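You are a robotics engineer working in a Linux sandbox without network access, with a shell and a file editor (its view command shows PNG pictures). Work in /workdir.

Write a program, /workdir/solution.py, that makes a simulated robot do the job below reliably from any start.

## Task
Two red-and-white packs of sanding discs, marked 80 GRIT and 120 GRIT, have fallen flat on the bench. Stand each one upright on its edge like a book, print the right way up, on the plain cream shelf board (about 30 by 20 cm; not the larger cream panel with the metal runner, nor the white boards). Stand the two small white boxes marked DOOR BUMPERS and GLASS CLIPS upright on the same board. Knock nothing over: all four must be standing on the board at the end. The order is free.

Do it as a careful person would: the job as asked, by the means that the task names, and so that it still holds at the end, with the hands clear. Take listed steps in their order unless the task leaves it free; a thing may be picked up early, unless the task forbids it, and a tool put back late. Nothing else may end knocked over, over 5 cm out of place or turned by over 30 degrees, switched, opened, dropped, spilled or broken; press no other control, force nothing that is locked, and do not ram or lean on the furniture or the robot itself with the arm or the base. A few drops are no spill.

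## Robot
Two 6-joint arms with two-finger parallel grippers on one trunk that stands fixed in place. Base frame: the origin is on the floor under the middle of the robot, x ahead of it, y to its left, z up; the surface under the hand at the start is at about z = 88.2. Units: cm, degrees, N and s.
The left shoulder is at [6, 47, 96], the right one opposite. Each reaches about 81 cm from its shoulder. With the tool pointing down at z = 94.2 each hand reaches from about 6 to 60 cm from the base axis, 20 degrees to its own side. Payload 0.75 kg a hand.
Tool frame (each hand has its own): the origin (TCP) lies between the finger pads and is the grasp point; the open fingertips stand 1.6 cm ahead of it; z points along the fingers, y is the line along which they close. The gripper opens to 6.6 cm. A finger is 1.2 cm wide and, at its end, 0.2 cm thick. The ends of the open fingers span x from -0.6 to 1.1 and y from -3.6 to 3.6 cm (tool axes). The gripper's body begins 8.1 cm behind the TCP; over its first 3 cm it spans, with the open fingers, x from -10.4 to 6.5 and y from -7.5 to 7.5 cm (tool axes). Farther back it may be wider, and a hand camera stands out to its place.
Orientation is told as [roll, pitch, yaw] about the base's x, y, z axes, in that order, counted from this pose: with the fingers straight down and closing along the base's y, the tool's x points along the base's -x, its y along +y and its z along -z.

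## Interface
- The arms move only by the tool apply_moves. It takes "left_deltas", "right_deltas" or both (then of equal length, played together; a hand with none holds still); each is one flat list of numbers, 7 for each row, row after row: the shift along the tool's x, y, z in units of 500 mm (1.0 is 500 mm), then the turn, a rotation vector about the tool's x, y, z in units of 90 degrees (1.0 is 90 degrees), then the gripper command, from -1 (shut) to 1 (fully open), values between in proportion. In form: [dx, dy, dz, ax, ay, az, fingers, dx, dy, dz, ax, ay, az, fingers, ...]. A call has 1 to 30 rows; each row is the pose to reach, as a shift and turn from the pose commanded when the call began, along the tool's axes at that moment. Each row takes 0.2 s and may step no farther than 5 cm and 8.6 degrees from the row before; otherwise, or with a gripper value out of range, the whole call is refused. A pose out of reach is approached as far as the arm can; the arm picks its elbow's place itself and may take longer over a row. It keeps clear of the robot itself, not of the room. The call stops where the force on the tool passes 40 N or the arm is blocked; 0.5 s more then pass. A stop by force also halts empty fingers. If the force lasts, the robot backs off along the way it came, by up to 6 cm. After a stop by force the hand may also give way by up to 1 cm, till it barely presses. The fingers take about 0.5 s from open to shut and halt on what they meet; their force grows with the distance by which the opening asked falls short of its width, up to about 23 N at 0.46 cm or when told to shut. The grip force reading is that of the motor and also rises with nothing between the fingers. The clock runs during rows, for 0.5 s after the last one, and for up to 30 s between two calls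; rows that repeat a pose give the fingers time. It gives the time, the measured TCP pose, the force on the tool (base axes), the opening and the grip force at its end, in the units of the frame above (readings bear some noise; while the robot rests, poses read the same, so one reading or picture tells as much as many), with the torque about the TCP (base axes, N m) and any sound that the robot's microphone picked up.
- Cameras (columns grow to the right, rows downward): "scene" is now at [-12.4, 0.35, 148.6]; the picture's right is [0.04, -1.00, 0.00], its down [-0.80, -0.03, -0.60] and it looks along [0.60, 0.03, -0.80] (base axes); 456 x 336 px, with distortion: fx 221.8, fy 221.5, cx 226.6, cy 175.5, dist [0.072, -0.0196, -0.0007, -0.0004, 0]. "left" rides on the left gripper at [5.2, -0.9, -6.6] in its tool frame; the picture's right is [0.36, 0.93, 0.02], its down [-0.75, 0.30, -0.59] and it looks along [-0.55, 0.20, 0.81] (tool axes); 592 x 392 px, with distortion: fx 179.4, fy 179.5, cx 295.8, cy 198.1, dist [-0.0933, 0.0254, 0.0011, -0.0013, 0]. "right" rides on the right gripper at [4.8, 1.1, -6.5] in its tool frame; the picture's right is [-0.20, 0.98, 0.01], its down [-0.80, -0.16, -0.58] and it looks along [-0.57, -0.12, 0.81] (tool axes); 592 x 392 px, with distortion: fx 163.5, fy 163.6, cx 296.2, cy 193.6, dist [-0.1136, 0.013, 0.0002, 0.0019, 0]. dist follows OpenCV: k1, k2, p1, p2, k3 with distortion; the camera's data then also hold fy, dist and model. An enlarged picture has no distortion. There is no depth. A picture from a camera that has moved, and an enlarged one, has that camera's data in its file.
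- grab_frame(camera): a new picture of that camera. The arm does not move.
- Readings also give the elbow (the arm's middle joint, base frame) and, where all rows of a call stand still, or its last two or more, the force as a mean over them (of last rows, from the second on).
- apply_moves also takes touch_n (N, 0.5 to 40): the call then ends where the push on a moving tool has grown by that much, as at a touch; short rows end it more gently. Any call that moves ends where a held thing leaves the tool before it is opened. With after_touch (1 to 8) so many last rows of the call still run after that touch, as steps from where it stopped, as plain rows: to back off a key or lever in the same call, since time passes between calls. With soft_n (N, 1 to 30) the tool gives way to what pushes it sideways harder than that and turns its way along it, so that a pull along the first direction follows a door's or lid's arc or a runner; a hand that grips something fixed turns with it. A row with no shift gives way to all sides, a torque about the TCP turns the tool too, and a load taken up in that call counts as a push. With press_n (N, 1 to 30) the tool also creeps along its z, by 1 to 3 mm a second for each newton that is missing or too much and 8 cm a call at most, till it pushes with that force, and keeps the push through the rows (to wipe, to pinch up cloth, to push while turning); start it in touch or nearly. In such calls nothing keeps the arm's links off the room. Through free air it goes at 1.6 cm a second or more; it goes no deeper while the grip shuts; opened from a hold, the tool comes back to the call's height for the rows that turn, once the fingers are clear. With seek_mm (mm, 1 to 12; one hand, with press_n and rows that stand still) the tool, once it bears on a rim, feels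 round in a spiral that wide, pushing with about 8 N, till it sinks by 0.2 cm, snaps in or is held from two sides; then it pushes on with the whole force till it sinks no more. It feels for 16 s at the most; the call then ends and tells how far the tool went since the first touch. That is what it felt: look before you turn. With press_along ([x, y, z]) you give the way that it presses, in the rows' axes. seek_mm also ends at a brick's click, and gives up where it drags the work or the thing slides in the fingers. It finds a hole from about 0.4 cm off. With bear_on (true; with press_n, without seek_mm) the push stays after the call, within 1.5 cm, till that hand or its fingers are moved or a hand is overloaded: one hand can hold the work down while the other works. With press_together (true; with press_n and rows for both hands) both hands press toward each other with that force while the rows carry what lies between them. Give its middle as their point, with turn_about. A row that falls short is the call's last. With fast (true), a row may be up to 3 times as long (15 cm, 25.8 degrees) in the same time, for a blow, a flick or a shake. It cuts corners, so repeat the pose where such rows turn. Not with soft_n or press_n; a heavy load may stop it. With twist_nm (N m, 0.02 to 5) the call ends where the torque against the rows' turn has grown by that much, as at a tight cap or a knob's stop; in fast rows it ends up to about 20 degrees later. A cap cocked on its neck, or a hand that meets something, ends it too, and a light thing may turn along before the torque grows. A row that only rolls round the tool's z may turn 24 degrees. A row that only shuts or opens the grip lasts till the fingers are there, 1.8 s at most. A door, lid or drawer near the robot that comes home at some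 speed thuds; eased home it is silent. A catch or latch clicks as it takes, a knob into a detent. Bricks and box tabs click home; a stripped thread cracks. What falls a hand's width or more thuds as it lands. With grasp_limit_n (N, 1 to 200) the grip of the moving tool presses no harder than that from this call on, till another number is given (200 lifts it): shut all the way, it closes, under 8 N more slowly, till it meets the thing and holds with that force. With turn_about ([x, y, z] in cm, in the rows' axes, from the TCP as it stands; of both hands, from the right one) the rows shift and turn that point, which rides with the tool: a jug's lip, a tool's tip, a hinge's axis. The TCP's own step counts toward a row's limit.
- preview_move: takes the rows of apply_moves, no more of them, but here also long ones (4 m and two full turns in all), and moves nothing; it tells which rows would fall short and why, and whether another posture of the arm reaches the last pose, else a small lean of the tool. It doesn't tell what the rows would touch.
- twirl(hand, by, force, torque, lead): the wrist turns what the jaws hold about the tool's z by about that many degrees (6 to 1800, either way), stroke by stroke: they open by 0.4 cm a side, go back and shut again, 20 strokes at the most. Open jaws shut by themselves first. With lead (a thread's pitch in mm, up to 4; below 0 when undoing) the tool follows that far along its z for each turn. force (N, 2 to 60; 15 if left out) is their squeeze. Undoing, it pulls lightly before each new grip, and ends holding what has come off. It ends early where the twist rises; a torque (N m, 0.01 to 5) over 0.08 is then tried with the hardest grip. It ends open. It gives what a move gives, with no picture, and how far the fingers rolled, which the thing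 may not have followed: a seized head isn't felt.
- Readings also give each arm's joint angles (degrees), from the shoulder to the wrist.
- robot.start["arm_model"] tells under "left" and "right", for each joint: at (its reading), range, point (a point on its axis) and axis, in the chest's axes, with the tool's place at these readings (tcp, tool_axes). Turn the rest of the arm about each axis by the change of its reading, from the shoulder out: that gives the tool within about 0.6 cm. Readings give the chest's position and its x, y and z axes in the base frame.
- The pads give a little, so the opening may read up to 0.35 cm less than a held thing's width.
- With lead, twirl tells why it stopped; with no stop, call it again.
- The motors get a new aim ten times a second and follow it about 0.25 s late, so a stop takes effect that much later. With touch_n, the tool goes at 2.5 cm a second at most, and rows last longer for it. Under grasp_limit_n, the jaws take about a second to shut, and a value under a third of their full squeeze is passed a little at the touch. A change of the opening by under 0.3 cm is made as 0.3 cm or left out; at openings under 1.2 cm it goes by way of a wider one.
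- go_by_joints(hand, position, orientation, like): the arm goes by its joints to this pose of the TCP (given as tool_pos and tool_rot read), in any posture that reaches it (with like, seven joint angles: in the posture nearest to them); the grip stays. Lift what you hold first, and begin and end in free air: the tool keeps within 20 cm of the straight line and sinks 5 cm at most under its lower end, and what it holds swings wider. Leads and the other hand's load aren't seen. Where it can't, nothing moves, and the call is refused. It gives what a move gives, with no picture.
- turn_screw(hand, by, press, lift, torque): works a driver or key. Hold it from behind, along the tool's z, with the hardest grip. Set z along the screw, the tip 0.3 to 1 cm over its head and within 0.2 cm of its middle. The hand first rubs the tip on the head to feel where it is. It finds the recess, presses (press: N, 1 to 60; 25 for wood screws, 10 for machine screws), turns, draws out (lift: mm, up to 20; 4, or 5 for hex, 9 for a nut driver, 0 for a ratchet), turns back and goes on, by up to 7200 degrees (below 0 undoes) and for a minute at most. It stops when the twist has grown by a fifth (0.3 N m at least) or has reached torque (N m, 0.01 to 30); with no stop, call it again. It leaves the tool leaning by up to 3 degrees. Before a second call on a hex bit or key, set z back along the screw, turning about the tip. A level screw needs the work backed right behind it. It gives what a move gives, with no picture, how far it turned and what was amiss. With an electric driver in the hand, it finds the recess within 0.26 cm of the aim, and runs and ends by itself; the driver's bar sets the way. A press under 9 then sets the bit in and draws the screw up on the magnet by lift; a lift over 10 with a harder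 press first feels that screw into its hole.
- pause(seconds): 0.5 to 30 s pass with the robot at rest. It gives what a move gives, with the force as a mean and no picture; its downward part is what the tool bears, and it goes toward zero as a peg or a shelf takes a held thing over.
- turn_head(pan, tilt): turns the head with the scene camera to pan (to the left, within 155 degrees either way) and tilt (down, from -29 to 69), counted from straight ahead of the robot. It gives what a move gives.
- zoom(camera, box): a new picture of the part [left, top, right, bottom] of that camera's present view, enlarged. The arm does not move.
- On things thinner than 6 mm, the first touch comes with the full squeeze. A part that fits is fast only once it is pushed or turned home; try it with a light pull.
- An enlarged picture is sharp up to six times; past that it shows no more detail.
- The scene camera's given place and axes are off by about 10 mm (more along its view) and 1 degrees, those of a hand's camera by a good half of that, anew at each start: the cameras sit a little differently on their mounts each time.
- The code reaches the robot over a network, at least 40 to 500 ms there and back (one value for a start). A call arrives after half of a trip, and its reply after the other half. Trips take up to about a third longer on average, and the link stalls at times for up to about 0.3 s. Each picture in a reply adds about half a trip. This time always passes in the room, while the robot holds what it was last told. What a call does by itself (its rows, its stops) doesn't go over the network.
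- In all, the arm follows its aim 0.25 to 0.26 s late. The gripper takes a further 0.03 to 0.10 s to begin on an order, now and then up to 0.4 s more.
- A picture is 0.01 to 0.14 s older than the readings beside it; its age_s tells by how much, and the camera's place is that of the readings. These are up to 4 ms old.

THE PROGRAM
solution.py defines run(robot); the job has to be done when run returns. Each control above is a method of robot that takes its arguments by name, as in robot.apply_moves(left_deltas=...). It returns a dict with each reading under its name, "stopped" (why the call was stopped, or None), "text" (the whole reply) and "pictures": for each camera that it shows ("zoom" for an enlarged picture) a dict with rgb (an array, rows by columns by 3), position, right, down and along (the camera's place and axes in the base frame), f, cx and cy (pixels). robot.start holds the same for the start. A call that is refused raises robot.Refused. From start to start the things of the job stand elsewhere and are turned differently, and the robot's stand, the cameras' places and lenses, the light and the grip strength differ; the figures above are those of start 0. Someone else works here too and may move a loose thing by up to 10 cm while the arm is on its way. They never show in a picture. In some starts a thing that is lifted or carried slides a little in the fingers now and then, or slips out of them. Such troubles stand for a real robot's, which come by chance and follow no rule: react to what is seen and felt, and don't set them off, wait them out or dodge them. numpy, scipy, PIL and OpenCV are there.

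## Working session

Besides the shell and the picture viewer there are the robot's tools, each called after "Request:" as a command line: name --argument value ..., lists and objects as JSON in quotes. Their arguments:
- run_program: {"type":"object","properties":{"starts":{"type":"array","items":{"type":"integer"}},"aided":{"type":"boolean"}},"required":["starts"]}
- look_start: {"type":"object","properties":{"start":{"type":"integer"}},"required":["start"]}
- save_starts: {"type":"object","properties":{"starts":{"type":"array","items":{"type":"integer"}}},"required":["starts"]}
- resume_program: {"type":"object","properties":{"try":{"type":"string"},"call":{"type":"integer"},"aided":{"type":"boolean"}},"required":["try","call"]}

Start 0 reads:
clock: 0.0
left_tool_pos: [26.24, 12.51, 109.53]
left_tool_rot: [0.7, 0.4, 0.0]
left_force: [0.9, 0.2, 0.4]
left_moment: [-0.06, 0.01, -0.01]
left_gripper_width: 6.59
left_grip_force: 0.0
left_joint angles: [59.6, 9.2, 0.0, 71.6, 0.0, 100.1, 59.5]
left_elbow: [11.42, 37.81, 124.7]
right_tool_pos: [31.45, -16.42, 109.61]
right_tool_rot: [-0.6, 0.4, 0.0]
right_force: [-0.8, -0.2, 0.0]
right_moment: [-0.02, 0.03, -0.04]
right_gripper_width: 6.59
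right_grip_force: 0.0
right_joint angles: [50.3, 8.7, 0.0, 72.1, 0.0, 99.9, 50.2]
right_elbow: [12.69, -38.98, 124.8]
chest position: [-0.01, -0.0, 95.99]
chest axes: [[1.0, 0.0, 0.0], [0.0, 1.0, 0.0], [0.0, 0.0, 1.0]]
head pan, tilt: [2.4, 53.1]
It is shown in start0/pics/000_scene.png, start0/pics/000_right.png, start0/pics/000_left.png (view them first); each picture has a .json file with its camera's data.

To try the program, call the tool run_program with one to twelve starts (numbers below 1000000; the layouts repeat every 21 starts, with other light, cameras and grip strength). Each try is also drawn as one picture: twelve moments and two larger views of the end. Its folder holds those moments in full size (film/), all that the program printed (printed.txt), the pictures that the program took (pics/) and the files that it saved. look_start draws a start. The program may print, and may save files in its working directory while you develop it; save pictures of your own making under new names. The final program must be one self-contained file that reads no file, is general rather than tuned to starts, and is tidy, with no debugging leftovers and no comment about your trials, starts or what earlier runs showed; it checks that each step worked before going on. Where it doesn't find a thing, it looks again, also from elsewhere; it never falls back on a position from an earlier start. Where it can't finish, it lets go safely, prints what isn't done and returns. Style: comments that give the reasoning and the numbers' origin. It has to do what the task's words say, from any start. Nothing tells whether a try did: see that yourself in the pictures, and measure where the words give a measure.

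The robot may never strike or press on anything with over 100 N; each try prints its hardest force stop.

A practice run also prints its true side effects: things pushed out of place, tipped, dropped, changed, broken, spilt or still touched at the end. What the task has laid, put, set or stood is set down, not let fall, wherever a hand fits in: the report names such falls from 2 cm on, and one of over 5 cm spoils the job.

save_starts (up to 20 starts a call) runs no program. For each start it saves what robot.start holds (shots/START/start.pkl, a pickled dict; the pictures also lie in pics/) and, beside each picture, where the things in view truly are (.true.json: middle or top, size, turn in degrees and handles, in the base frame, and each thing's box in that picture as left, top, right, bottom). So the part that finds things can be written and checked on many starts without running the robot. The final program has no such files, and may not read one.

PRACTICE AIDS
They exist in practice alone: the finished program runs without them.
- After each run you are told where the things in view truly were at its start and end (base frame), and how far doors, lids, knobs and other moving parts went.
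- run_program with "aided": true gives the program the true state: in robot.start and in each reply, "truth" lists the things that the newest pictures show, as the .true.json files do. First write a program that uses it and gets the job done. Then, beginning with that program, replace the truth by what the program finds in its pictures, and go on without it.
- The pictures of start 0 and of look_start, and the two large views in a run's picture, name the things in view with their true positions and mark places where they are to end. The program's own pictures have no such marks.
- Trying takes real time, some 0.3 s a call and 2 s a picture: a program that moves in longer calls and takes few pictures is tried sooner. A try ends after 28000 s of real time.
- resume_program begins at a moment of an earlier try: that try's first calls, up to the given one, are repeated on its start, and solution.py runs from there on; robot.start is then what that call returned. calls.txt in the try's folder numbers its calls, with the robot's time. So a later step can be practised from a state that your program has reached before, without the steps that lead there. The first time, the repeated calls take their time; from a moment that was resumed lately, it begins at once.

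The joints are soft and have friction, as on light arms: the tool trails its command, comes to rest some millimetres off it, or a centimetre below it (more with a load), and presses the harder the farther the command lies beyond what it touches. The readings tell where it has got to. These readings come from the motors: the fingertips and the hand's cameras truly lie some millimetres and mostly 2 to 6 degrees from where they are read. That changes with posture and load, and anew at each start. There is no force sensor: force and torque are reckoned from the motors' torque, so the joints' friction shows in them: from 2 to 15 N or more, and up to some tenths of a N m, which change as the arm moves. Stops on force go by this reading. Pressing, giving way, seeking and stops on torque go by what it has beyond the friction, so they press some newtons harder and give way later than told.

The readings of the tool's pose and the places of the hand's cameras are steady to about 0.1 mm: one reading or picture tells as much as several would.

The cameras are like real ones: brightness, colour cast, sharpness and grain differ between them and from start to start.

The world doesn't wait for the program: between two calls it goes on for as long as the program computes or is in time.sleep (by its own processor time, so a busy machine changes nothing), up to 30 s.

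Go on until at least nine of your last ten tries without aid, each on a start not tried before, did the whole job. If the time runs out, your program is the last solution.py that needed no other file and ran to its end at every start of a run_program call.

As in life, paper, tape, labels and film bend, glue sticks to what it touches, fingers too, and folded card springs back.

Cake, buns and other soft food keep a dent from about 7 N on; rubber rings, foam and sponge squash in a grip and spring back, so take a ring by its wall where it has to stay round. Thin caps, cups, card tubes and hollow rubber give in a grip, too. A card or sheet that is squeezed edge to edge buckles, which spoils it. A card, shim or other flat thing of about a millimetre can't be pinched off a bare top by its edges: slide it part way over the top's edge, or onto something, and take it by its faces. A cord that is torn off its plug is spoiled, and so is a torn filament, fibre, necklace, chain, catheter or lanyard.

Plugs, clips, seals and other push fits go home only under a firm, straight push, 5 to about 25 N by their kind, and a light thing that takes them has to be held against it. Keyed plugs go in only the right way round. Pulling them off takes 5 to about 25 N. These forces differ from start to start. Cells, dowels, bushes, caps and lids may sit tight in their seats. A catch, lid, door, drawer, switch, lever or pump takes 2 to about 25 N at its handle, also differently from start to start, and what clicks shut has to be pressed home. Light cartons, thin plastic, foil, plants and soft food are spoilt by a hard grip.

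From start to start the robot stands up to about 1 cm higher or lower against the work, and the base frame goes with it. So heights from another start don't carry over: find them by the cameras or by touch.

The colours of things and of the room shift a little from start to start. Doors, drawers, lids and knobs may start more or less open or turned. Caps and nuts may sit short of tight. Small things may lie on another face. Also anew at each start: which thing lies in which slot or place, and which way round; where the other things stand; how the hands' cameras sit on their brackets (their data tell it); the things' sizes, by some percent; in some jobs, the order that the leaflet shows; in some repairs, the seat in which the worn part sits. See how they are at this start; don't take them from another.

```bash
cd /workdir; ls -laR . | head -50; cat start0/pics/*.json; nproc; free -g; python3 -c "import cv2, numpy, scipy; print(cv2.__version__, numpy.__version__, scipy.__version__)"; pip list 2>/dev/null
```

```text
.:
total 16
drwxr-xr-x  4 agent agent 4096 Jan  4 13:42 .
drwxr-xr-x 22 root  root  4096 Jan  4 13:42 ..
drwxr-xr-x  2 agent agent 4096 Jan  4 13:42 pics
drwxr-xr-x  3 agent agent 4096 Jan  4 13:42 start0

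./pics:
total 8
drwxr-xr-x 2 agent agent 4096 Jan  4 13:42 .
drwxr-xr-x 4 agent agent 4096 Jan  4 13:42 ..

./start0:
total 12
drwxr-xr-x 3 agent agent 4096 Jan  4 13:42 .
drwxr-xr-x 4 agent agent 4096 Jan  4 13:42 ..
drwxr-xr-x 2 agent agent 4096 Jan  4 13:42 pics

./start0/pics:
total 920
drwxr-xr-x 2 agent agent   4096 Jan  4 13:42 .
drwxr-xr-x 3 agent agent   4096 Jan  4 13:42 ..
-rw-r--r-- 1 agent agent    276 Jan  1  1970 000_left.json
-rw-r--r-- 1 agent agent 301700 Jan  1  1970 000_left.png
-rw-r--r-- 1 agent agent    275 Jan  1  1970 000_right.json
-rw-r--r-- 1 agent agent 369748 Jan  1  1970 000_right.png
-rw-r--r-- 1 agent agent    271 Jan  1  1970 000_scene.json
-rw-r--r-- 1 agent agent 243421 Jan  1  1970 000_scene.png
{"position": [20.94, 11.45, 116.14], "right": [-0.3634, 0.9316, -0.0021], "down": [0.7564, 0.2964, 0.5831], "along": [0.5439, 0.2103, -0.8124], "f": 179.4, "cx": 295.8, "cy": 198.1, "fy": 179.5, "dist": [-0.0933, 0.0254, 0.0011, -0.0013, 0], "model": "radial", "age_s": 0.097}{"position": [26.72, -15.35, 116.06], "right": [0.197, 0.9802, -0.0196], "down": [0.8032, -0.1498, 0.5766], "along": [0.5622, -0.1293, -0.8168], "f": 163.5, "cx": 296.2, "cy": 193.6, "fy": 163.6, "dist": [-0.1136, 0.013, 0.0002, 0.0019, 0], "model": "radial", "age_s": 0.112}{"position": [-12.4, 0.35, 148.6], "right": [0.0417, -0.9991, 0.0], "down": [-0.799, -0.0333, -0.6005], "along": [0.5999, 0.025, -0.7997], "f": 221.8, "cx": 226.6, "cy": 175.5, "fy": 221.5, "dist": [0.072, -0.0196, -0.0007, -0.0004, 0], "model": "radial", "age_s": 0.124}2
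               total        used        free      shared  buff/cache   available
Mem:               3           0           3           0           0           3
Swap:              0           0           0
4.12.0 2.3.5 1.16.1
```

View /workdir/start0/pics/000_scene.png

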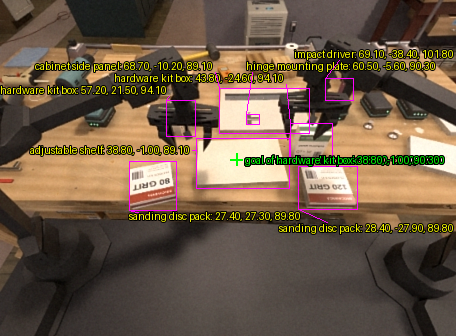

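View /workdir/start0/pics/000_right.png

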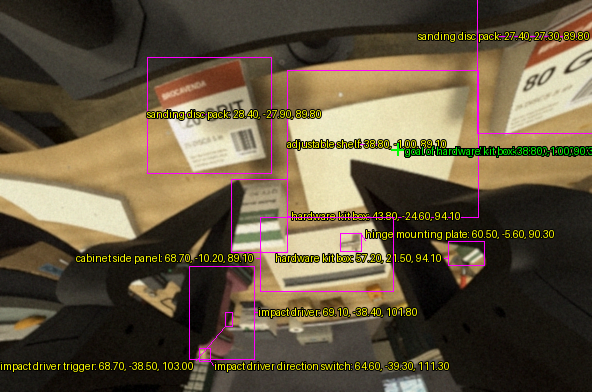

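View /workdir/start0/pics/000_left.png

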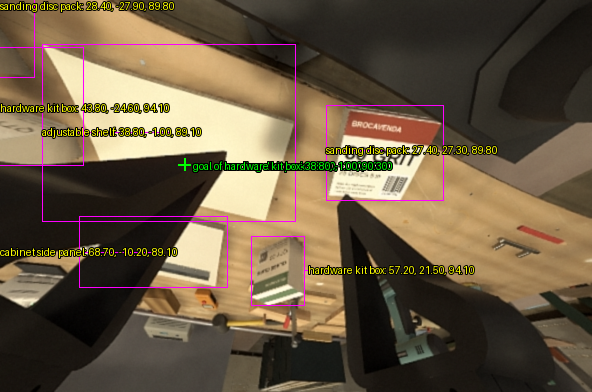

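Request:
save_starts --starts '[0,1,2,3,4,5,6,7,8,9,10,11,12,13,14,15,16,17,18,19]'

```text
shots/0: start.pkl, pics/000_scene.true.json, pics/000_right.true.json, pics/000_left.true.json
shots/1: start.pkl, pics/000_scene.true.json, pics/000_right.true.json, pics/000_left.true.json
shots/2: start.pkl, pics/000_scene.true.json, pics/000_right.true.json, pics/000_left.true.json
shots/3: start.pkl, pics/000_scene.true.json, pics/000_right.true.json, pics/000_left.true.json
shots/4: start.pkl, pics/000_scene.true.json, pics/000_right.true.json, pics/000_left.true.json
shots/5: start.pkl, pics/000_scene.true.json, pics/000_right.true.json, pics/000_left.true.json
shots/6: start.pkl, pics/000_scene.true.json, pics/000_right.true.json, pics/000_left.true.json
shots/7: start.pkl, pics/000_scene.true.json, pics/000_right.true.json, pics/000_left.true.json
shots/8: start.pkl, pics/000_scene.true.json, pics/000_right.true.json, pics/000_left.true.json
shots/9: start.pkl, pics/000_scene.true.json, pics/000_right.true.json, pics/000_left.true.json
shots/10: start.pkl, pics/000_scene.true.json, pics/000_right.true.json, pics/000_left.true.json
shots/11: start.pkl, pics/000_scene.true.json, pics/000_right.true.json, pics/000_left.true.json
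shots/12: start.pkl, pics/000_scene.true.json, pics/000_right.true.json, pics/000_left.true.json
shots/13: start.pkl, pics/000_scene.true.json, pics/000_right.true.json, pics/000_left.true.json
shots/14: start.pkl, pics/000_scene.true.json, pics/000_right.true.json, pics/000_left.true.json
shots/15: start.pkl, pics/000_scene.true.json, pics/000_right.true.json, pics/000_left.true.json
shots/16: start.pkl, pics/000_scene.true.json, pics/000_right.true.json, pics/000_left.true.json
shots/17: start.pkl, pics/000_scene.true.json, pics/000_right.true.json, pics/000_left.true.json
shots/18: start.pkl, pics/000_scene.true.json, pics/000_right.true.json, pics/000_left.true.json
shots/19: start.pkl, pics/000_scene.true.json, pics/000_right.true.json, pics/000_left.true.json
```

Request:
look_start --start 1

```text
clock: 0.0
left_tool_pos: [27.88, 7.89, 108.69]
left_tool_rot: [0.7, 0.5, -0.1]
left_force: [0.5, -0.3, 1.1]
left_moment: [0.02, 0.02, 0.01]
left_gripper_width: 6.6
left_grip_force: 0.0
left_joint angles: [60.7, 19.9, 0.0, 57.6, 0.1, 103.3, 60.6]
left_elbow: [13.69, 33.19, 122.19]
right_tool_pos: [29.74, -19.23, 111.16]
right_tool_rot: [-0.3, 0.4, -0.4]
right_force: [-0.5, -0.5, 0.0]
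right_moment: [-0.04, -0.02, 0.01]
right_gripper_width: 6.6
right_grip_force: 0.0
right_joint angles: [49.4, 2.4, 0.0, 77.2, 0.1, 100.9, 49.7]
right_elbow: [10.73, -41.53, 125.69]
chest position: [0.01, 0.0, 96.0]
chest axes: [[1.0, 0.0, 0.0], [0.0, 1.0, 0.0], [0.0, 0.0, 1.0]]
head pan, tilt: [-11.6, 39.7]
pictures: runs/002_start1/pics/000_scene.png, runs/002_start1/pics/000_right.png, runs/002_start1/pics/000_left.png
```

Request:
save_starts --starts '[20,21,22,23,24,25,26,27,28,29,30,31,32,33,34,35,36,37,38,39]'

```text
shots/20: start.pkl, pics/000_scene.true.json, pics/000_right.true.json, pics/000_left.true.json
shots/21: start.pkl, pics/000_scene.true.json, pics/000_right.true.json, pics/000_left.true.json
shots/22: start.pkl, pics/000_scene.true.json, pics/000_right.true.json, pics/000_left.true.json
shots/23: start.pkl, pics/000_scene.true.json, pics/000_right.true.json, pics/000_left.true.json
shots/24: start.pkl, pics/000_scene.true.json, pics/000_right.true.json, pics/000_left.true.json
shots/25: start.pkl, pics/000_scene.true.json, pics/000_right.true.json, pics/000_left.true.json
shots/26: start.pkl, pics/000_scene.true.json, pics/000_right.true.json, pics/000_left.true.json
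shots/27: start.pkl, pics/000_scene.true.json, pics/000_right.true.json, pics/000_left.true.json
shots/28: start.pkl, pics/000_scene.true.json, pics/000_right.true.json, pics/000_left.true.json
shots/29: start.pkl, pics/000_scene.true.json, pics/000_right.true.json, pics/000_left.true.json
shots/30: start.pkl, pics/000_scene.true.json, pics/000_right.true.json, pics/000_left.true.json
shots/31: start.pkl, pics/000_scene.true.json, pics/000_right.true.json, pics/000_left.true.json
shots/32: start.pkl, pics/000_scene.true.json, pics/000_right.true.json, pics/000_left.true.json
shots/33: start.pkl, pics/000_scene.true.json, pics/000_right.true.json, pics/000_left.true.json
shots/34: start.pkl, pics/000_scene.true.json, pics/000_right.true.json, pics/000_left.true.json
shots/35: start.pkl, pics/000_scene.true.json, pics/000_right.true.json, pics/000_left.true.json
shots/36: start.pkl, pics/000_scene.true.json, pics/000_right.true.json, pics/000_left.true.json
shots/37: start.pkl, pics/000_scene.true.json, pics/000_right.true.json, pics/000_left.true.json
shots/38: start.pkl, pics/000_scene.true.json, pics/000_right.true.json, pics/000_left.true.json
shots/39: start.pkl, pics/000_scene.true.json, pics/000_right.true.json, pics/000_left.true.json
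```

```bash
cd /workdir; cat > tt.py <<'E'
import json,glob,pickle,sys
def truth(s):
    T={}
    for f in sorted(glob.glob(f'shots/{s}/pics/*.true.json')):
        for t in json.load(open(f))['things']:
            T[(t['name'],tuple(t.get('centre',t.get('top',[]))))]=t
    return list(T.values())
if __name__=='__main__':
  for s in list(range(23))+[25]:
    d=pickle.load(open(f'shots/{s}/start.pkl','rb'))
    print('--',s,d['head pan, tilt'],d['left_tool_pos'],d['right_tool_pos'])
    for t in sorted(truth(s),key=lambda t:t['name']):
        if t['name'] in('sanding disc pack','hardware kit box','adjustable shelf'):
            print('  ',t['name'][:8],t['centre'],t['size'],t['yaw'],t['tilt'],t['foot_top_z'][0])
E
python3 tt.py; python3 -c "
from tt import *
import collections
c=collections.Counter()
for s in range(40):
    for t in truth(s): c[t['name']]+=1
print(c)
"
```

```text
-- 0 [2.4, 53.1] [26.24, 12.51, 109.53] [31.45, -16.42, 109.61]
   adjustab [38.8, -1.0, 89.1] [30.0, 20.0, 1.8] 95.0 0 88.2
   hardware [43.8, -24.6, 94.1] [9.7, 5.4, 11.8] -91.0 0 88.2
   hardware [57.2, 21.5, 94.1] [9.7, 5.4, 11.8] -32.0 0 88.2
   sanding  [27.4, 27.3, 89.8] [13.3, 3.2, 13.8] -73.0 90 88.2
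   sanding  [28.4, -27.9, 89.8] [13.3, 3.2, 13.8] -88.0 90 88.2
-- 1 [-11.6, 39.7] [27.88, 7.89, 108.69] [29.74, -19.23, 111.16]
   adjustab [39.5, -3.4, 89.6] [30.0, 20.0, 1.8] 90.0 0 88.7
   hardware [63.9, 17.3, 93.8] [8.3, 4.6, 10.2] -27.0 0 88.7
   hardware [44.6, -29.9, 93.8] [8.3, 4.6, 10.2] 135.0 0 88.7
   sanding  [33.2, 23.6, 90.3] [13.2, 3.2, 13.7] -96.0 90 88.7
   sanding  [27.6, -30.1, 90.3] [13.2, 3.2, 13.7] -96.0 90 88.7
-- 2 [-17.3, 55.2] [28.62, 4.73, 108.82] [28.24, -21.45, 113.42]
   adjustab [51.8, -9.9, 89.0] [30.0, 20.0, 1.8] -86.0 0 88.1
   hardware [56.9, -33.8, 93.6] [9.0, 5.0, 11.0] -155.0 0 88.1
   hardware [69.5, 13.5, 93.6] [9.0, 5.0, 11.0] 13.0 0 88.1
   sanding  [36.6, 20.0, 89.5] [12.6, 2.8, 13.1] -89.0 90 88.1
   sanding  [41.6, -34.6, 89.5] [12.6, 2.8, 13.1] -84.0 90 88.1
-- 3 [1.7, 40.5] [26.88, 10.92, 112.09] [26.27, -12.38, 113.13]
   adjustab [49.8, -0.1, 89.3] [30.0, 20.0, 1.8] -88.0 0 88.4
   hardware [48.8, -31.0, 93.9] [8.9, 5.0, 10.9] -180.0 0 88.4
   hardware [60.1, 28.2, 93.9] [8.9, 5.0, 10.9] 155.0 0 88.4
   sanding  [38.1, 27.1, 89.9] [14.2, 2.9, 14.8] -94.0 90 88.4
   sanding  [34.8, -26.8, 89.9] [14.2, 2.9, 14.8] -94.0 90 88.4
-- 4 [-11.3, 45.7] [27.83, 8.25, 107.25] [31.29, -16.67, 107.29]
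   adjustab [34.0, -6.5, 88.1] [30.0, 20.0, 1.8] 91.0 0 87.2
   hardware [42.5, -29.2, 92.3] [8.4, 4.7, 10.2] -70.0 0 87.2
   hardware [54.3, 19.9, 92.3] [8.4, 4.7, 10.2] 4.0 0 87.2
   sanding  [27.8, 18.8, 88.6] [14.2, 2.8, 14.8] -91.0 90 87.2
   sanding  [26.7, -35.2, 88.6] [14.2, 2.8, 14.8] -91.0 90 87.2
-- 5 [-4.5, 53.6] [26.89, 10.93, 107.63] [27.15, -10.23, 112.16]
   adjustab [42.4, 4.7, 88.0] [30.0, 20.0, 1.8] -89.0 0 87.1
   hardware [51.1, -30.0, 92.5] [8.7, 4.9, 10.7] 161.0 0 87.1
   hardware [67.4, 24.9, 92.5] [8.7, 4.9, 10.7] 41.0 0 87.1
   sanding  [34.1, 33.1, 88.7] [13.3, 3.1, 13.8] -95.0 90 87.1
   sanding  [29.6, -20.7, 88.7] [13.3, 3.1, 13.8] -95.0 90 87.1
-- 6 [-8.3, 46.6] [26.62, 11.56, 108.26] [31.66, -15.96, 108.33]
   adjustab [37.5, -3.1, 88.1] [30.0, 20.0, 1.8] -5.0 0 87.2
   hardware [55.9, 19.3, 92.8] [9.1, 5.1, 11.2] 134.0 0 87.2
   hardware [47.9, -19.6, 92.8] [9.1, 5.1, 11.2] -17.0 0 87.2
   sanding  [28.4, 24.0, 88.8] [13.7, 3.1, 14.2] -89.0 90 87.2
   sanding  [29.0, -30.0, 88.8] [13.7, 3.1, 14.2] -89.0 90 87.2
-- 7 [5.8, 52.9] [33.73, 24.78, 108.24] [27.64, -8.73, 108.11]
   adjustab [40.3, 8.6, 88.5] [30.0, 20.0, 1.8] -95.0 0 87.6
   hardware [75.9, 24.5, 93.0] [8.8, 4.9, 10.7] 3.0 0 87.6
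   hardware [50.2, -14.1, 93.0] [8.8, 4.9, 10.7] 167.0 0 87.6
   sanding  [37.7, 36.5, 89.2] [12.8, 3.2, 13.2] -96.0 90 87.6
   sanding  [32.1, -17.2, 89.2] [12.8, 3.2, 13.2] -96.0 90 87.6
-- 8 [4.9, 52.1] [26.88, 10.98, 109.85] [25.57, -13.76, 113.51]
   adjustab [41.2, -7.1, 89.9] [30.0, 20.0, 1.8] 1.0 0 89.0
   hardware [55.9, 24.8, 94.5] [9.0, 5.0, 11.0] 56.0 0 89.0
   hardware [45.6, -28.3, 94.5] [9.0, 5.0, 11.0] -71.0 0 89.0
   sanding  [36.3, 27.5, 90.6] [13.9, 3.2, 14.4] -80.0 90 89.0
   sanding  [31.2, -26.6, 90.6] [13.9, 3.2, 14.4] -94.0 90 89.0
-- 9 [-5.2, 45.6] [30.87, 17.46, 107.48] [27.47, -9.4, 107.34]
   adjustab [40.0, 3.0, 88.1] [30.0, 20.0, 1.8] -93.0 0 87.2
   hardware [63.0, 21.7, 92.4] [8.4, 4.7, 10.3] -128.0 0 87.2
   hardware [54.0, -28.2, 92.4] [8.4, 4.7, 10.3] -116.0 0 87.2
   sanding  [33.4, 32.9, 88.7] [13.2, 2.9, 13.7] -88.0 90 87.2
   sanding  [35.0, -21.1, 88.7] [13.2, 2.9, 13.7] -88.0 90 87.2
-- 10 [-4.0, 44.2] [30.73, 17.75, 108.0] [28.62, -4.8, 107.89]
   adjustab [42.8, 7.5, 88.7] [30.0, 20.0, 1.8] -2.0 0 87.8
   hardware [67.6, 30.3, 92.9] [8.5, 4.7, 10.3] 19.0 0 87.8
   hardware [48.4, -14.0, 92.9] [8.5, 4.7, 10.3] 176.0 0 87.8
   sanding  [34.2, 33.5, 89.2] [13.3, 2.9, 13.8] -77.0 90 87.8
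   sanding  [34.0, -21.0, 89.2] [13.3, 2.9, 13.8] -89.0 90 87.8
-- 11 [-11.6, 54.4] [28.72, 4.53, 107.94] [39.19, -34.92, 108.14]
   adjustab [35.1, -13.4, 88.4] [30.0, 20.0, 1.8] 87.0 0 87.5
   hardware [45.5, -36.0, 92.8] [8.8, 4.9, 10.7] -92.0 0 87.5
   hardware [61.8, 2.7, 92.8] [8.8, 4.9, 10.7] -87.0 0 87.5
   sanding  [29.0, 15.2, 88.9] [13.5, 2.8, 14.0] -93.0 90 87.5
   sanding  [29.7, -41.2, 88.9] [13.5, 2.8, 14.0] -120.0 90 87.5
-- 12 [-10.4, 43.5] [28.32, 6.57, 108.92] [34.29, -24.05, 108.98]
   adjustab [36.2, -7.6, 88.7] [30.0, 20.0, 1.8] 91.0 0 87.8
   hardware [44.6, -38.3, 93.5] [9.2, 5.1, 11.3] -38.0 0 87.8
   hardware [63.5, 10.7, 93.5] [9.2, 5.1, 11.3] -19.0 0 87.8
   sanding  [29.6, 18.1, 89.3] [14.5, 2.9, 15.0] -80.0 90 87.8
   sanding  [29.3, -36.8, 89.3] [14.5, 2.9, 15.0] -90.0 90 87.8
-- 13 [1.5, 43.9] [27.63, 8.99, 109.55] [29.39, -19.83, 109.56]
   adjustab [34.4, -2.2, 89.5] [30.0, 20.0, 1.8] 91.0 0 88.6
   hardware [46.0, -31.8, 94.2] [9.0, 5.0, 11.0] 158.0 0 88.6
   hardware [67.5, 14.4, 94.2] [9.0, 5.0, 11.0] 2.0 0 88.6
   sanding  [27.9, 22.7, 90.2] [14.5, 3.2, 15.1] -86.0 90 88.6
   sanding  [31.6, -31.2, 90.2] [14.5, 3.2, 15.1] -86.0 90 88.6
-- 14 [0.9, 43.7] [28.7, 4.52, 108.43] [31.94, -27.09, 112.84]
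   adjustab [39.7, -9.6, 88.8] [30.0, 20.0, 1.8] 179.0 0 87.9
   hardware [46.6, -33.9, 93.3] [8.8, 4.9, 10.8] 38.0 0 87.9
   hardware [47.4, 11.0, 93.3] [8.8, 4.9, 10.8] -38.0 0 87.9
   sanding  [31.4, 18.6, 89.5] [12.8, 3.2, 13.2] -79.0 90 88.0
   sanding  [26.1, -35.1, 89.5] [12.8, 3.2, 13.2] -94.0 90 87.9
-- 15 [11.3, 48.0] [30.45, 18.15, 108.75] [27.92, -7.71, 108.59]
   adjustab [54.0, 5.9, 88.2] [30.0, 20.0, 1.8] -85.0 0 87.3
   hardware [64.7, -26.5, 93.3] [9.7, 5.4, 11.8] 5.0 0 87.3
   hardware [60.5, 31.1, 93.3] [9.7, 5.4, 11.8] -83.0 0 87.3
   sanding  [38.7, 31.1, 88.7] [12.7, 2.8, 13.2] -85.0 90 87.3
   sanding  [43.5, -22.7, 88.7] [12.7, 2.8, 13.2] -85.0 90 87.3
-- 16 [0.8, 40.2] [31.14, 16.98, 107.57] [28.12, -7.25, 107.42]
   adjustab [47.1, 6.6, 88.4] [30.0, 20.0, 1.8] -88.0 0 87.5
   hardware [56.9, -25.8, 92.5] [8.3, 4.6, 10.2] 133.0 0 87.5
   hardware [51.5, 32.4, 92.5] [8.3, 4.6, 10.2] 130.0 0 87.5
   sanding  [30.6, 32.6, 88.9] [12.7, 3.0, 13.2] -85.0 90 87.5
   sanding  [35.1, -21.2, 88.9] [12.7, 3.0, 13.2] -85.0 90 87.5
-- 17 [10.7, 41.6] [26.36, 12.28, 108.33] [26.84, -10.91, 108.28]
   adjustab [43.5, 4.7, 89.1] [30.0, 20.0, 1.8] 100.0 0 88.2
   hardware [64.2, 21.7, 93.3] [8.4, 4.7, 10.3] 117.0 0 88.2
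   hardware [56.8, -24.7, 93.3] [8.4, 4.7, 10.3] -14.0 0 88.2
   sanding  [33.8, 32.7, 89.7] [12.6, 3.0, 13.0] -87.0 90 88.2
   sanding  [36.5, -21.2, 89.7] [12.6, 3.0, 13.0] -87.0 90 88.2
-- 18 [-4.2, 55.1] [39.59, 47.07, 109.56] [29.21, -20.1, 109.9]
   adjustab [40.4, -8.5, 89.8] [30.0, 20.0, 1.8] 94.0 0 88.9
   hardware [45.4, -43.7, 94.4] [9.1, 5.1, 11.2] 23.0 0 88.9
   hardware [56.3, 15.9, 94.4] [9.1, 5.1, 11.2] -121.0 0 88.9
   sanding  [31.4, 20.5, 90.4] [13.2, 3.1, 13.7] -78.0 90 88.9
   sanding  [26.4, -32.9, 90.4] [13.2, 3.1, 13.7] -94.0 90 88.9
-- 19 [7.5, 57.5] [28.45, 5.81, 108.81] [31.55, -16.14, 108.88]
   adjustab [34.0, -2.0, 88.8] [30.0, 20.0, 1.8] -2.0 0 87.9
   hardware [42.9, -27.6, 93.5] [9.1, 5.0, 11.1] 49.0 0 87.9
   hardware [46.7, 19.3, 93.5] [9.1, 5.0, 11.1] 173.0 0 87.9
   sanding  [26.7, 22.5, 89.4] [13.8, 3.0, 14.3] -90.0 90 87.9
   sanding  [26.3, -31.5, 89.4] [13.8, 3.0, 14.3] -90.0 90 87.9
-- 20 [-8.1, 45.8] [27.07, 10.51, 109.02] [26.8, -11.12, 109.07]
   adjustab [37.0, 1.5, 89.2] [30.0, 20.0, 1.8] -83.0 0 88.3
   hardware [41.6, -27.4, 93.7] [8.9, 4.9, 10.9] -57.0 0 88.3
   hardware [51.0, 20.4, 93.7] [8.9, 4.9, 10.9] -88.0 0 88.3
   sanding  [26.3, 26.1, 89.9] [14.0, 3.1, 14.5] -89.0 90 88.3
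   sanding  [26.9, -27.9, 89.9] [14.0, 3.1, 14.5] -89.0 90 88.3
-- 21 [-3.9, 45.8] [27.38, 9.73, 109.51] [26.97, -10.84, 109.56]
   adjustab [38.8, -0.9, 89.1] [30.0, 20.0, 1.8] 95.0 0 88.2
   hardware [43.8, -24.6, 94.1] [9.7, 5.4, 11.8] -91.0 0 88.2
   hardware [57.2, 21.5, 94.1] [9.7, 5.4, 11.8] -32.0 0 88.2
   sanding  [27.4, 27.3, 89.8] [13.3, 3.2, 13.8] -73.0 90 88.2
   sanding  [28.4, -27.9, 89.8] [13.3, 3.2, 13.8] -88.0 90 88.2
-- 22 [-1.9, 47.9] [27.5, 9.19, 111.08] [31.33, -16.49, 108.76]
   adjustab [39.5, -3.4, 89.6] [30.0, 20.0, 1.8] 90.0 0 88.7
   hardware [63.9, 17.3, 93.8] [8.3, 4.6, 10.2] -27.0 0 88.7
   hardware [44.6, -29.9, 93.8] [8.3, 4.6, 10.2] 135.0 0 88.7
   sanding  [33.2, 23.6, 90.3] [13.2, 3.2, 13.7] -96.0 90 88.7
   sanding  [27.6, -30.1, 90.3] [13.2, 3.2, 13.7] -96.0 90 88.7
-- 25 [-6.8, 43.7] [27.81, 8.23, 107.24] [23.07, -17.64, 112.23]
   adjustab [34.0, -6.5, 88.1] [30.0, 20.0, 1.8] 91.0 0 87.2
   hardware [42.5, -29.2, 92.3] [8.4, 4.7, 10.2] -70.0 0 87.2
   hardware [54.3, 19.9, 92.3] [8.4, 4.7, 10.2] 4.0 0 87.2
   sanding  [27.8, 18.8, 88.6] [14.2, 2.8, 14.8] -91.0 90 87.2
   sanding  [26.7, -35.2, 88.6] [14.2, 2.8, 14.8] -91.0 90 87.2
Counter({'sanding disc pack': 80, 'hardware kit box': 80, 'adjustable shelf': 40, 'hinge mounting plate': 29, 'impact driver': 11, 'impact driver direction switch': 10, 'cabinet side panel': 7, 'impact driver trigger': 7, 'battery pack': 6, 'cabinet knob': 3, 'cordless drill direction switch': 2, 'cordless drill': 2, 'bar pull': 2, 'carpenter pencil': 2, 'drawer runner rail': 1, 'front hinge plate screw': 1, 'back hinge plate screw': 1, 'sander switch': 1})
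```

```bash
cd /workdir; mkdir -p v; python3 -c "
import pickle,numpy as np,cv2
for k in range(2):
    ims=[]
    for s in range(k*12,k*12+12):
        d=pickle.load(open(f'shots/{s}/start.pkl','rb'))
        im=d['pictures']['scene']['rgb'][:,:,::-1].copy()
        cv2.putText(im,str(s),(5,325),0,0.8,(0,255,255),2)
        ims.append(im)
    cv2.imwrite(f'v/m{k}.png',np.vstack([np.hstack(ims[i*4:i*4+4]) for i in range(3)]))
"
```

```text
(no output)
```

View /workdir/v/m0.png

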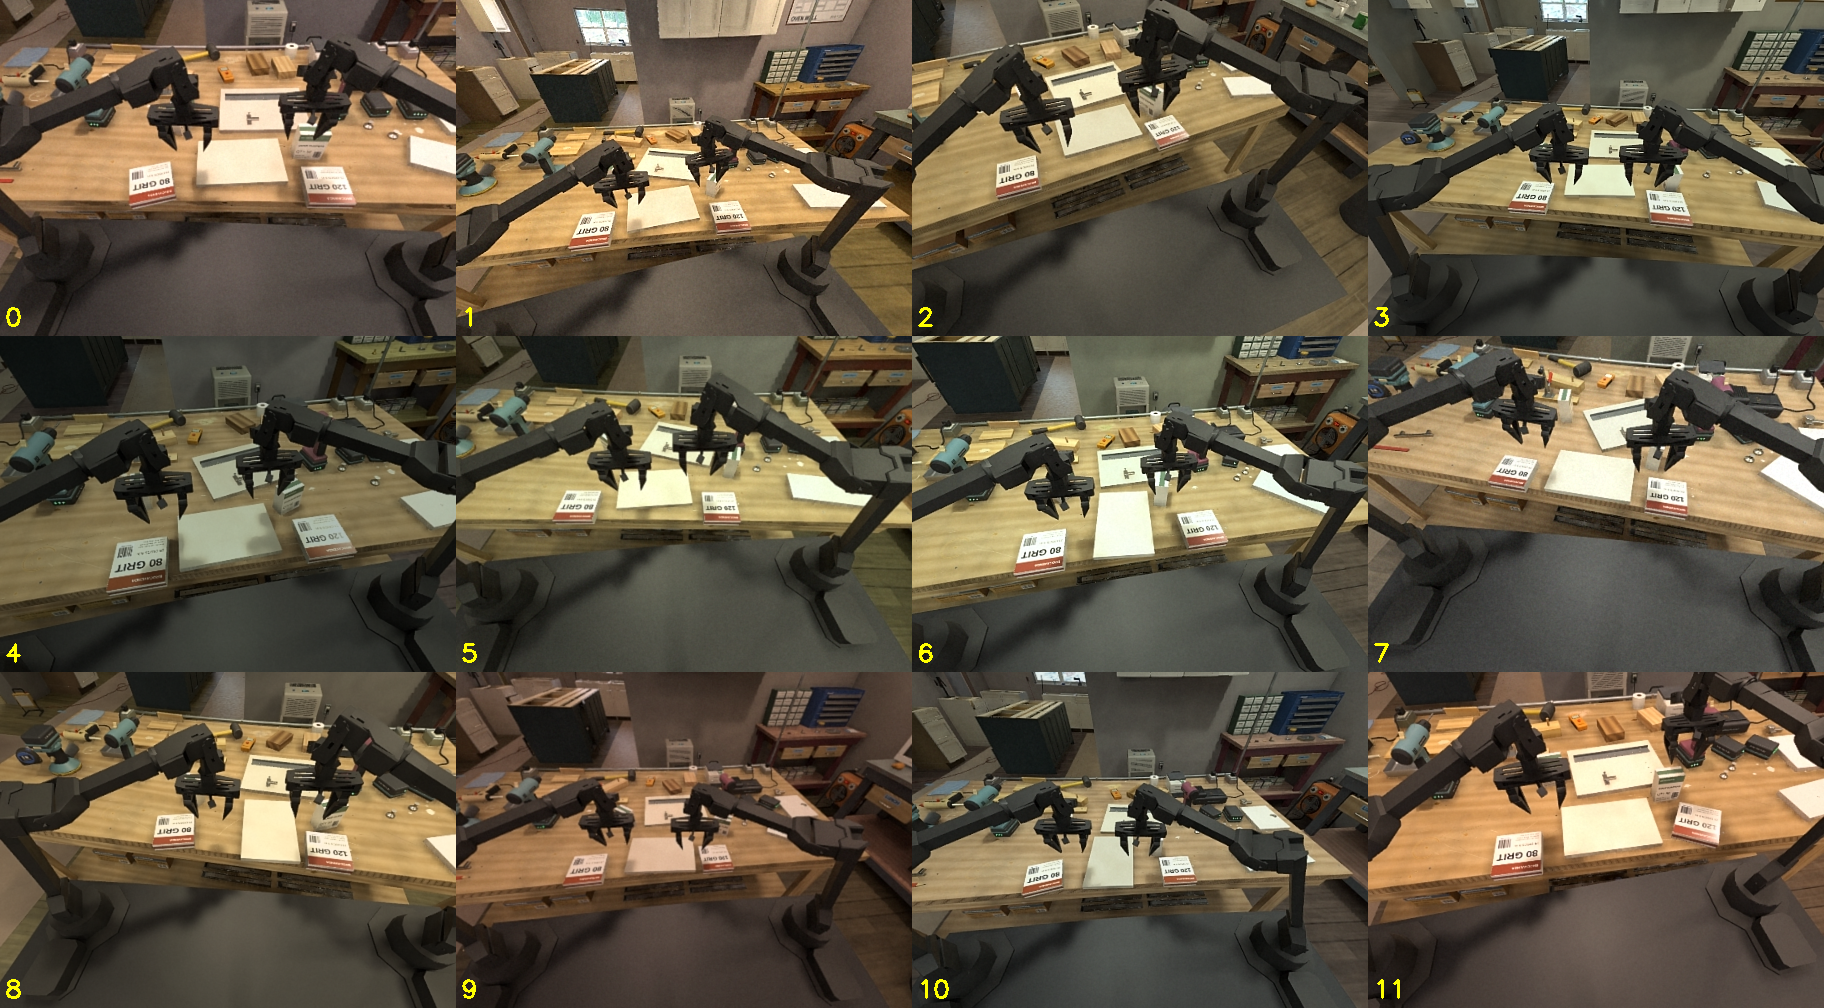

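```bash
cd /workdir; cat > solution.py <<'E'
import numpy as np, pickle, time
def run(robot):
    print(dir(robot))
    print(robot.start.get('truth'))
    r=robot.go_by_joints(hand='left',position=[30,55,118],orientation=[0,0,0])
    print(r['text'])
    r=robot.go_by_joints(hand='right',position=[30,-55,118],orientation=[0,0,0])
    print(r['text'])
    r=robot.turn_head(pan=0,tilt=48)
    print(r['text'], r['pictures'].keys())
    r=robot.grab_frame(camera='scene')
    print(r['text'], r.keys())
    for b in ([100,80,356,268],[110,160,210,240],[270,160,370,240],[130,90,230,170],[260,100,360,180]):
        r=robot.zoom(camera='scene',box=b)
        print(r['text'],{k:(v if k!='rgb' else v.shape) for k,v in r['pictures']['zoom'].items()})
    r=robot.apply_moves(left_deltas=[0,0,0.02,0,0,0,1])
    print(r['text'], r['pictures'].keys())
    r=robot.preview_move(left_deltas=[0,0,0.02,0,0,0,1, 0,0,0.9,0,0,0,1])
    print(r)
E
```

```text
(no output)
```

Request:
run_program --starts '[0,1]' --aided true

```text
start 0: the program ran to its end; ended at 9 s after 11 calls; force stops 0; side effects: none; picture: runs/004_start0/film.png
truly, at the start (base frame, cm): sanding disc pack middle [27.4, 27.3, 89.8], turned -73.0 degrees; adjustable shelf middle [38.8, -1.0, 89.1], turned 95.0 degrees; sanding disc pack middle [28.4, -27.9, 89.8], turned -88.0 degrees; hardware kit box middle [43.8, -24.6, 94.1], turned -91.0 degrees; hardware kit box middle [57.2, 21.5, 94.1], turned -32.0 degrees; hinge mounting plate middle [60.5, -5.6, 90.3], slid to -0.0 (shut 0.0, open 1.2); impact driver direction switch middle [64.6, -39.3, 111.3], turned to -25.0 degrees (shut -25.0, open 25.0); impact driver middle [69.1, -38.4, 101.8], turned 12.0 degrees; cabinet side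 panel middle [68.7, -10.2, 89.1], turned -88.0 degrees; impact driver trigger middle [68.7, -38.5, 103.0], slid to -0.0 (shut 0.0, open 0.8)
truly, at the end (base frame, cm): 
truly, parts that move: hinge mounting plate slides from 0 (shut) to 12 (open) mm: -0 at the start, -0 to -0 on the way, -0 at the end; impact driver direction switch turns from -25 (shut) to 25 (open) degrees: -25 at the start, -25 to -25 on the way, -25 at the end; impact driver trigger slides from 0 (shut) to 8 (open) mm: -0 at the start, -0 to -0 on the way, -0 at the end
, cx and cy of its own {'position': array([-1.1810e+01, -1.0000e-02,  1.4936e+02]), 'right': array([-0.0011, -1.    ,  0.    ]), 'down': array([-0.7432,  0.0008, -0.6691]), 'along': array([ 6.691e-01, -7.000e-04, -7.432e-01]), 'f': 398.2, 'cx': 225.4, 'cy': 169.4, 'age_s': 0.12, 'rgb': (334, 456, 3)}
4.19 times; it has an f, cx and cy of its own {'position': array([-1.1810e+01, -1.0000e-02,  1.4936e+02]), 'right': array([-0.0011, -1.    ,  0.    ]), 'down': array([-0.7432,  0.0008, -0.6691]), 'along': array([ 6.691e-01, -7.000e-04, -7.432e-01]), 'f': 929.1, 'cx': 502.1, 'cy': 64.8, 'age_s': 0.101, 'rgb': (334, 456, 3)}
4.20 times; it has an f, cx and cy of its own {'position': array([-1.1810e+01, -1.0000e-02,  1.4936e+02]), 'right': array([-0.0011, -1.    ,  0.    ]), 'down': array([-0.7432,  0.0008, -0.6691]), 'along': array([ 6.691e-01, -7.000e-04, -7.432e-01]), 'f': 930.9, 'cx': -156.0, 'cy': 65.0, 'age_s': 0.125, 'rgb': (334, 456, 3)}
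4.21 times; it has an f, cx and cy of its own {'position': array([-1.1810e+01, -1.0000e-02,  1.4936e+02]), 'right': array([-0.0011, -1.    ,  0.    ]), 'down': array([-0.7432,  0.0008, -0.6691]), 'along': array([ 6.691e-01, -7.000e-04, -7.432e-01]), 'f': 933.8, 'cx': 421.5, 'cy': 356.7, 'age_s': 0.115, 'rgb': (334, 456, 3)}
4.21 times; it has an f, cx and cy of its own {'position': array([-1.1810e+01, -1.0000e-02,  1.4936e+02]), 'right': array([-0.0011, -1.    ,  0.    ]), 'down': array([-0.7432,  0.0008, -0.6691]), 'along': array([ 6.691e-01, -7.000e-04, -7.432e-01]), 'f': 933.8, 'cx': -116.4, 'cy': 314.8, 'age_s': 0.096, 'rgb': (334, 456, 3)}
clock: 8.4
left_tool_pos: [30.32, 55.08, 116.48]
left_tool_rot: [-0.6, 1.4, 0.0]
left_force: [11.0, 5.0, 11.4]
left_moment: [-0.23, 0.36, -0.07]
left_gripper_width: 6.59
left_grip_force: 0.0
left_joint angles: [-18.5, -15.2, 0.0, 85.9, 0.2, 110.9, -18.5]
left_elbow: [4.01, 46.3, 126.5]
right_tool_pos: [30.56, -55.16, 117.39]
right_tool_rot: [0.2, 1.1, -0.1]
right_force: [10.3, -1.9, 7.5]
right_moment: [-0.22, -0.35, -0.08]
right_gripper_width: 6.59
right_grip_force: 0.0
right_joint angles: [-18.2, -14.4, 0.0, 83.2, -0.2, 112.3, -18.3]
right_elbow: [4.41, -46.53, 126.52]
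left joints allow a turn about the tool's z of: [150.0, -190.0]
chest position: [-0.01, -0.0, 95.99]
chest axes: [[1.0, 0.0, 0.0], [0.0, 1.0, 0.0], [0.0, 0.0, 1.0]]
head pan, tilt: [-0.1, 48.0] dict_keys([])
{'stopped': None, 'text': 'every row is in reach', 'every row is in reach': '', 'truth': [], 'pictures': {}}

start 1: the program ran to its end; ended at 9 s after 11 calls; force stops 0; side effects: none; picture: runs/004_start1/film.png
truly, at the start (base frame, cm): sanding disc pack middle [33.2, 23.6, 90.3], turned -96.0 degrees; adjustable shelf middle [39.5, -3.4, 89.6], turned 90.0 degrees; sanding disc pack middle [27.6, -30.1, 90.3], turned -96.0 degrees; hardware kit box middle [63.9, 17.3, 93.8], turned -27.0 degrees; hardware kit box middle [44.6, -29.9, 93.8], turned 135.0 degrees; hinge mounting plate middle [66.0, -4.9, 90.8], slid to -0.0 (shut 0.0, open 1.2); impact driver middle [66.9, -46.8, 102.3], turned 4.0 degrees
truly, at the end (base frame, cm): sanding disc pack middle [33.2, 23.6, 90.3], turned -96.0 degrees; adjustable shelf middle [39.5, -3.4, 89.6], turned 90.0 degrees; sanding disc pack middle [27.6, -30.1, 90.3], turned -96.0 degrees; hardware kit box middle [63.9, 17.3, 93.8], turned -27.0 degrees; hardware kit box middle [44.6, -29.9, 93.8], turned 135.0 degrees; impact driver direction switch middle [62.3, -47.1, 111.8], turned to -25.0 degrees (shut -25.0, open 25.0); carpenter pencil middle [43.0, 71.7, 89.1], turned -128.0 degrees; cabinet knob middle [48.7, -64.9, 90.1], turned -132.0 degrees; impact driver middle [66.9, -46.8, 102.3], turned 4.0 degrees; bar pull middle [52.1, 71.1, 89.3], turned -102.0 degrees; cabinet knob middle [56.5, -55.7, 90.1], turned -143.0 degrees; slab drawer front middle [29.8, -82.6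, 89.7], turned -100.0 degrees; impact driver trigger middle [66.5, -46.8, 103.5], slid to -0.0 (shut 0.0, open 0.8); cordless drill middle [75.2, 47.0, 102.3], turned -10.0 degrees; battery pack middle [64.4, -64.6, 91.2], turned -4.0 degrees; battery pack middle [64.9, -46.9, 91.2], turned 4.0 degrees
truly, parts that move: hinge mounting plate slides from 0 (shut) to 12 (open) mm: -0 at the start, -0 to -0 on the way, -0 at the end; impact driver direction switch turns from -25 (shut) to 25 (open) degrees: -25 at the start, -25 to -25 on the way, -25 at the end; cordless drill direction switch turns from -25 (shut) to 25 (open) degrees: -25 at the start, -25 to -25 on the way, -25 at the end; impact driver trigger slides from 0 (shut) to 8 (open) mm: -0 at the start, -0 to -0 on the way, -0 at the end; cordless drill trigger slides from 0 (shut) to 8 (open) mm: -0 at the start, -0 to -0 on the way, -0 at the end
)
{'stopped': None, 'text': 'every row is in reach', 'every row is in reach': '', 'truth': [{'name': 'sanding disc pack', 'centre': [33.2, 23.6, 90.3], 'size': [13.2, 3.2, 13.7], 'yaw': -96.0, 'tilt': 90, 'foot_top_z': [88.7, 91.9]}, {'name': 'adjustable shelf', 'centre': [39.5, -3.4, 89.6], 'size': [30.0, 20.0, 1.8], 'yaw': 90.0, 'tilt': 0, 'foot_top_z': [88.7, 90.5]}, {'name': 'sanding disc pack', 'centre': [27.6, -30.1, 90.3], 'size': [13.2, 3.2, 13.7], 'yaw': -96.0, 'tilt': 90, 'foot_top_z': [88.7, 91.9]}, {'name': 'hardware kit box', 'centre': [63.9, 17.3, 93.8], 'size': [8.3, 4.6, 10.2], 'yaw': -27.0, 'tilt': 0, 'foot_top_z': [88.7, 98.9]}, {'name': 'hardware kit box', 'centre': [44.6, -29.9, 93.8], 'size': [8.3, 4.6, 10.2], 'yaw': 135.0, 'tilt': 0, 'foot_top_z': [88.7, 98.9]}, {'name': 'impact driver direction switch', 'centre': [62.3, -47.1, 111.8], 'handles':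 [[62.4, -47.1, 112.1]], 'moves': 'turns', 'axis': [0.07, -1.0, 0.0], 'pivot': [61.9, -47.1, 110.9], 'now': -25.0, 'shut_open': [-25.0, 25.0]}, {'name': 'carpenter pencil', 'centre': [43.0, 71.7, 89.1], 'size': [14.5, 1.3, 0.7], 'yaw': -128.0, 'tilt': 0, 'foot_top_z': [88.7, 89.4]}, {'name': 'cabinet knob', 'centre': [48.7, -64.9, 90.1], 'size': [3.1, 2.9, 2.8], 'yaw': -132.0, 'tilt': 0, 'foot_top_z': [88.7, 91.5]}, {'name': 'impact driver', 'centre': [66.9, -46.8, 102.3], 'size': [18.0, 6.2, 17.1], 'yaw': 4.0, 'tilt': 180, 'foot_top_z': [93.8, 110.9], 'handles': [[62.7, -47.0, 99.7]]}, {'name': 'bar pull', 'centre': [52.1, 71.1, 89.3], 'size': [14.1, 3.6, 1.2], 'yaw': -102.0, 'tilt': 0, 'foot_top_z': [88.7, 89.9]}, {'name': 'cabinet knob', 'centre': [56.5, -55.7, 90.1], 'size': [3.1, 2.9, 2.8], 'yaw': -143.0, 'tilt': 0, 'foot_top_z': [88.7, 91.5]}, {'name': 'slab drawer front', 'centre': [29.8, -82.6, 89.7], 'size': [30.0, 14.0, 1.9], 'yaw': -100.0, 'tilt': 0, 'foot_top_z': [88.7, 90.6]}, {'name': 'impact driver trigger', 'centre': [66.5, -46.8, 103.5], 'moves': 'slides', 'axis': [-1.0, -0.07, 0.0], 'now': -0.0, 'shut_open': [0.0, 0.8]}, {'name': 'cordless drill', 'centre': [75.2, 47.0, 102.3], 'size': [26.0, 6.2, 17.1], 'yaw': -10.0, 'tilt': 180, 'foot_top_z': [93.8, 110.9], 'handles': [[68.6, 48.1, 99.7]]}, {'name': 'battery pack', 'centre': [64.4, -64.6, 91.2], 'size': [11.0, 7.2, 5.0], 'yaw': -4.0, 'tilt': 0, 'foot_top_z': [88.7, 93.7]}, {'name': 'battery pack', 'centre': [64.9, -46.9, 91.2], 'size': [11.0, 7.2, 5.0], 'yaw': 4.0, 'tilt': 180, 'foot_top_z': [88.7, 93.7]}], 'pictures': {}}
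```

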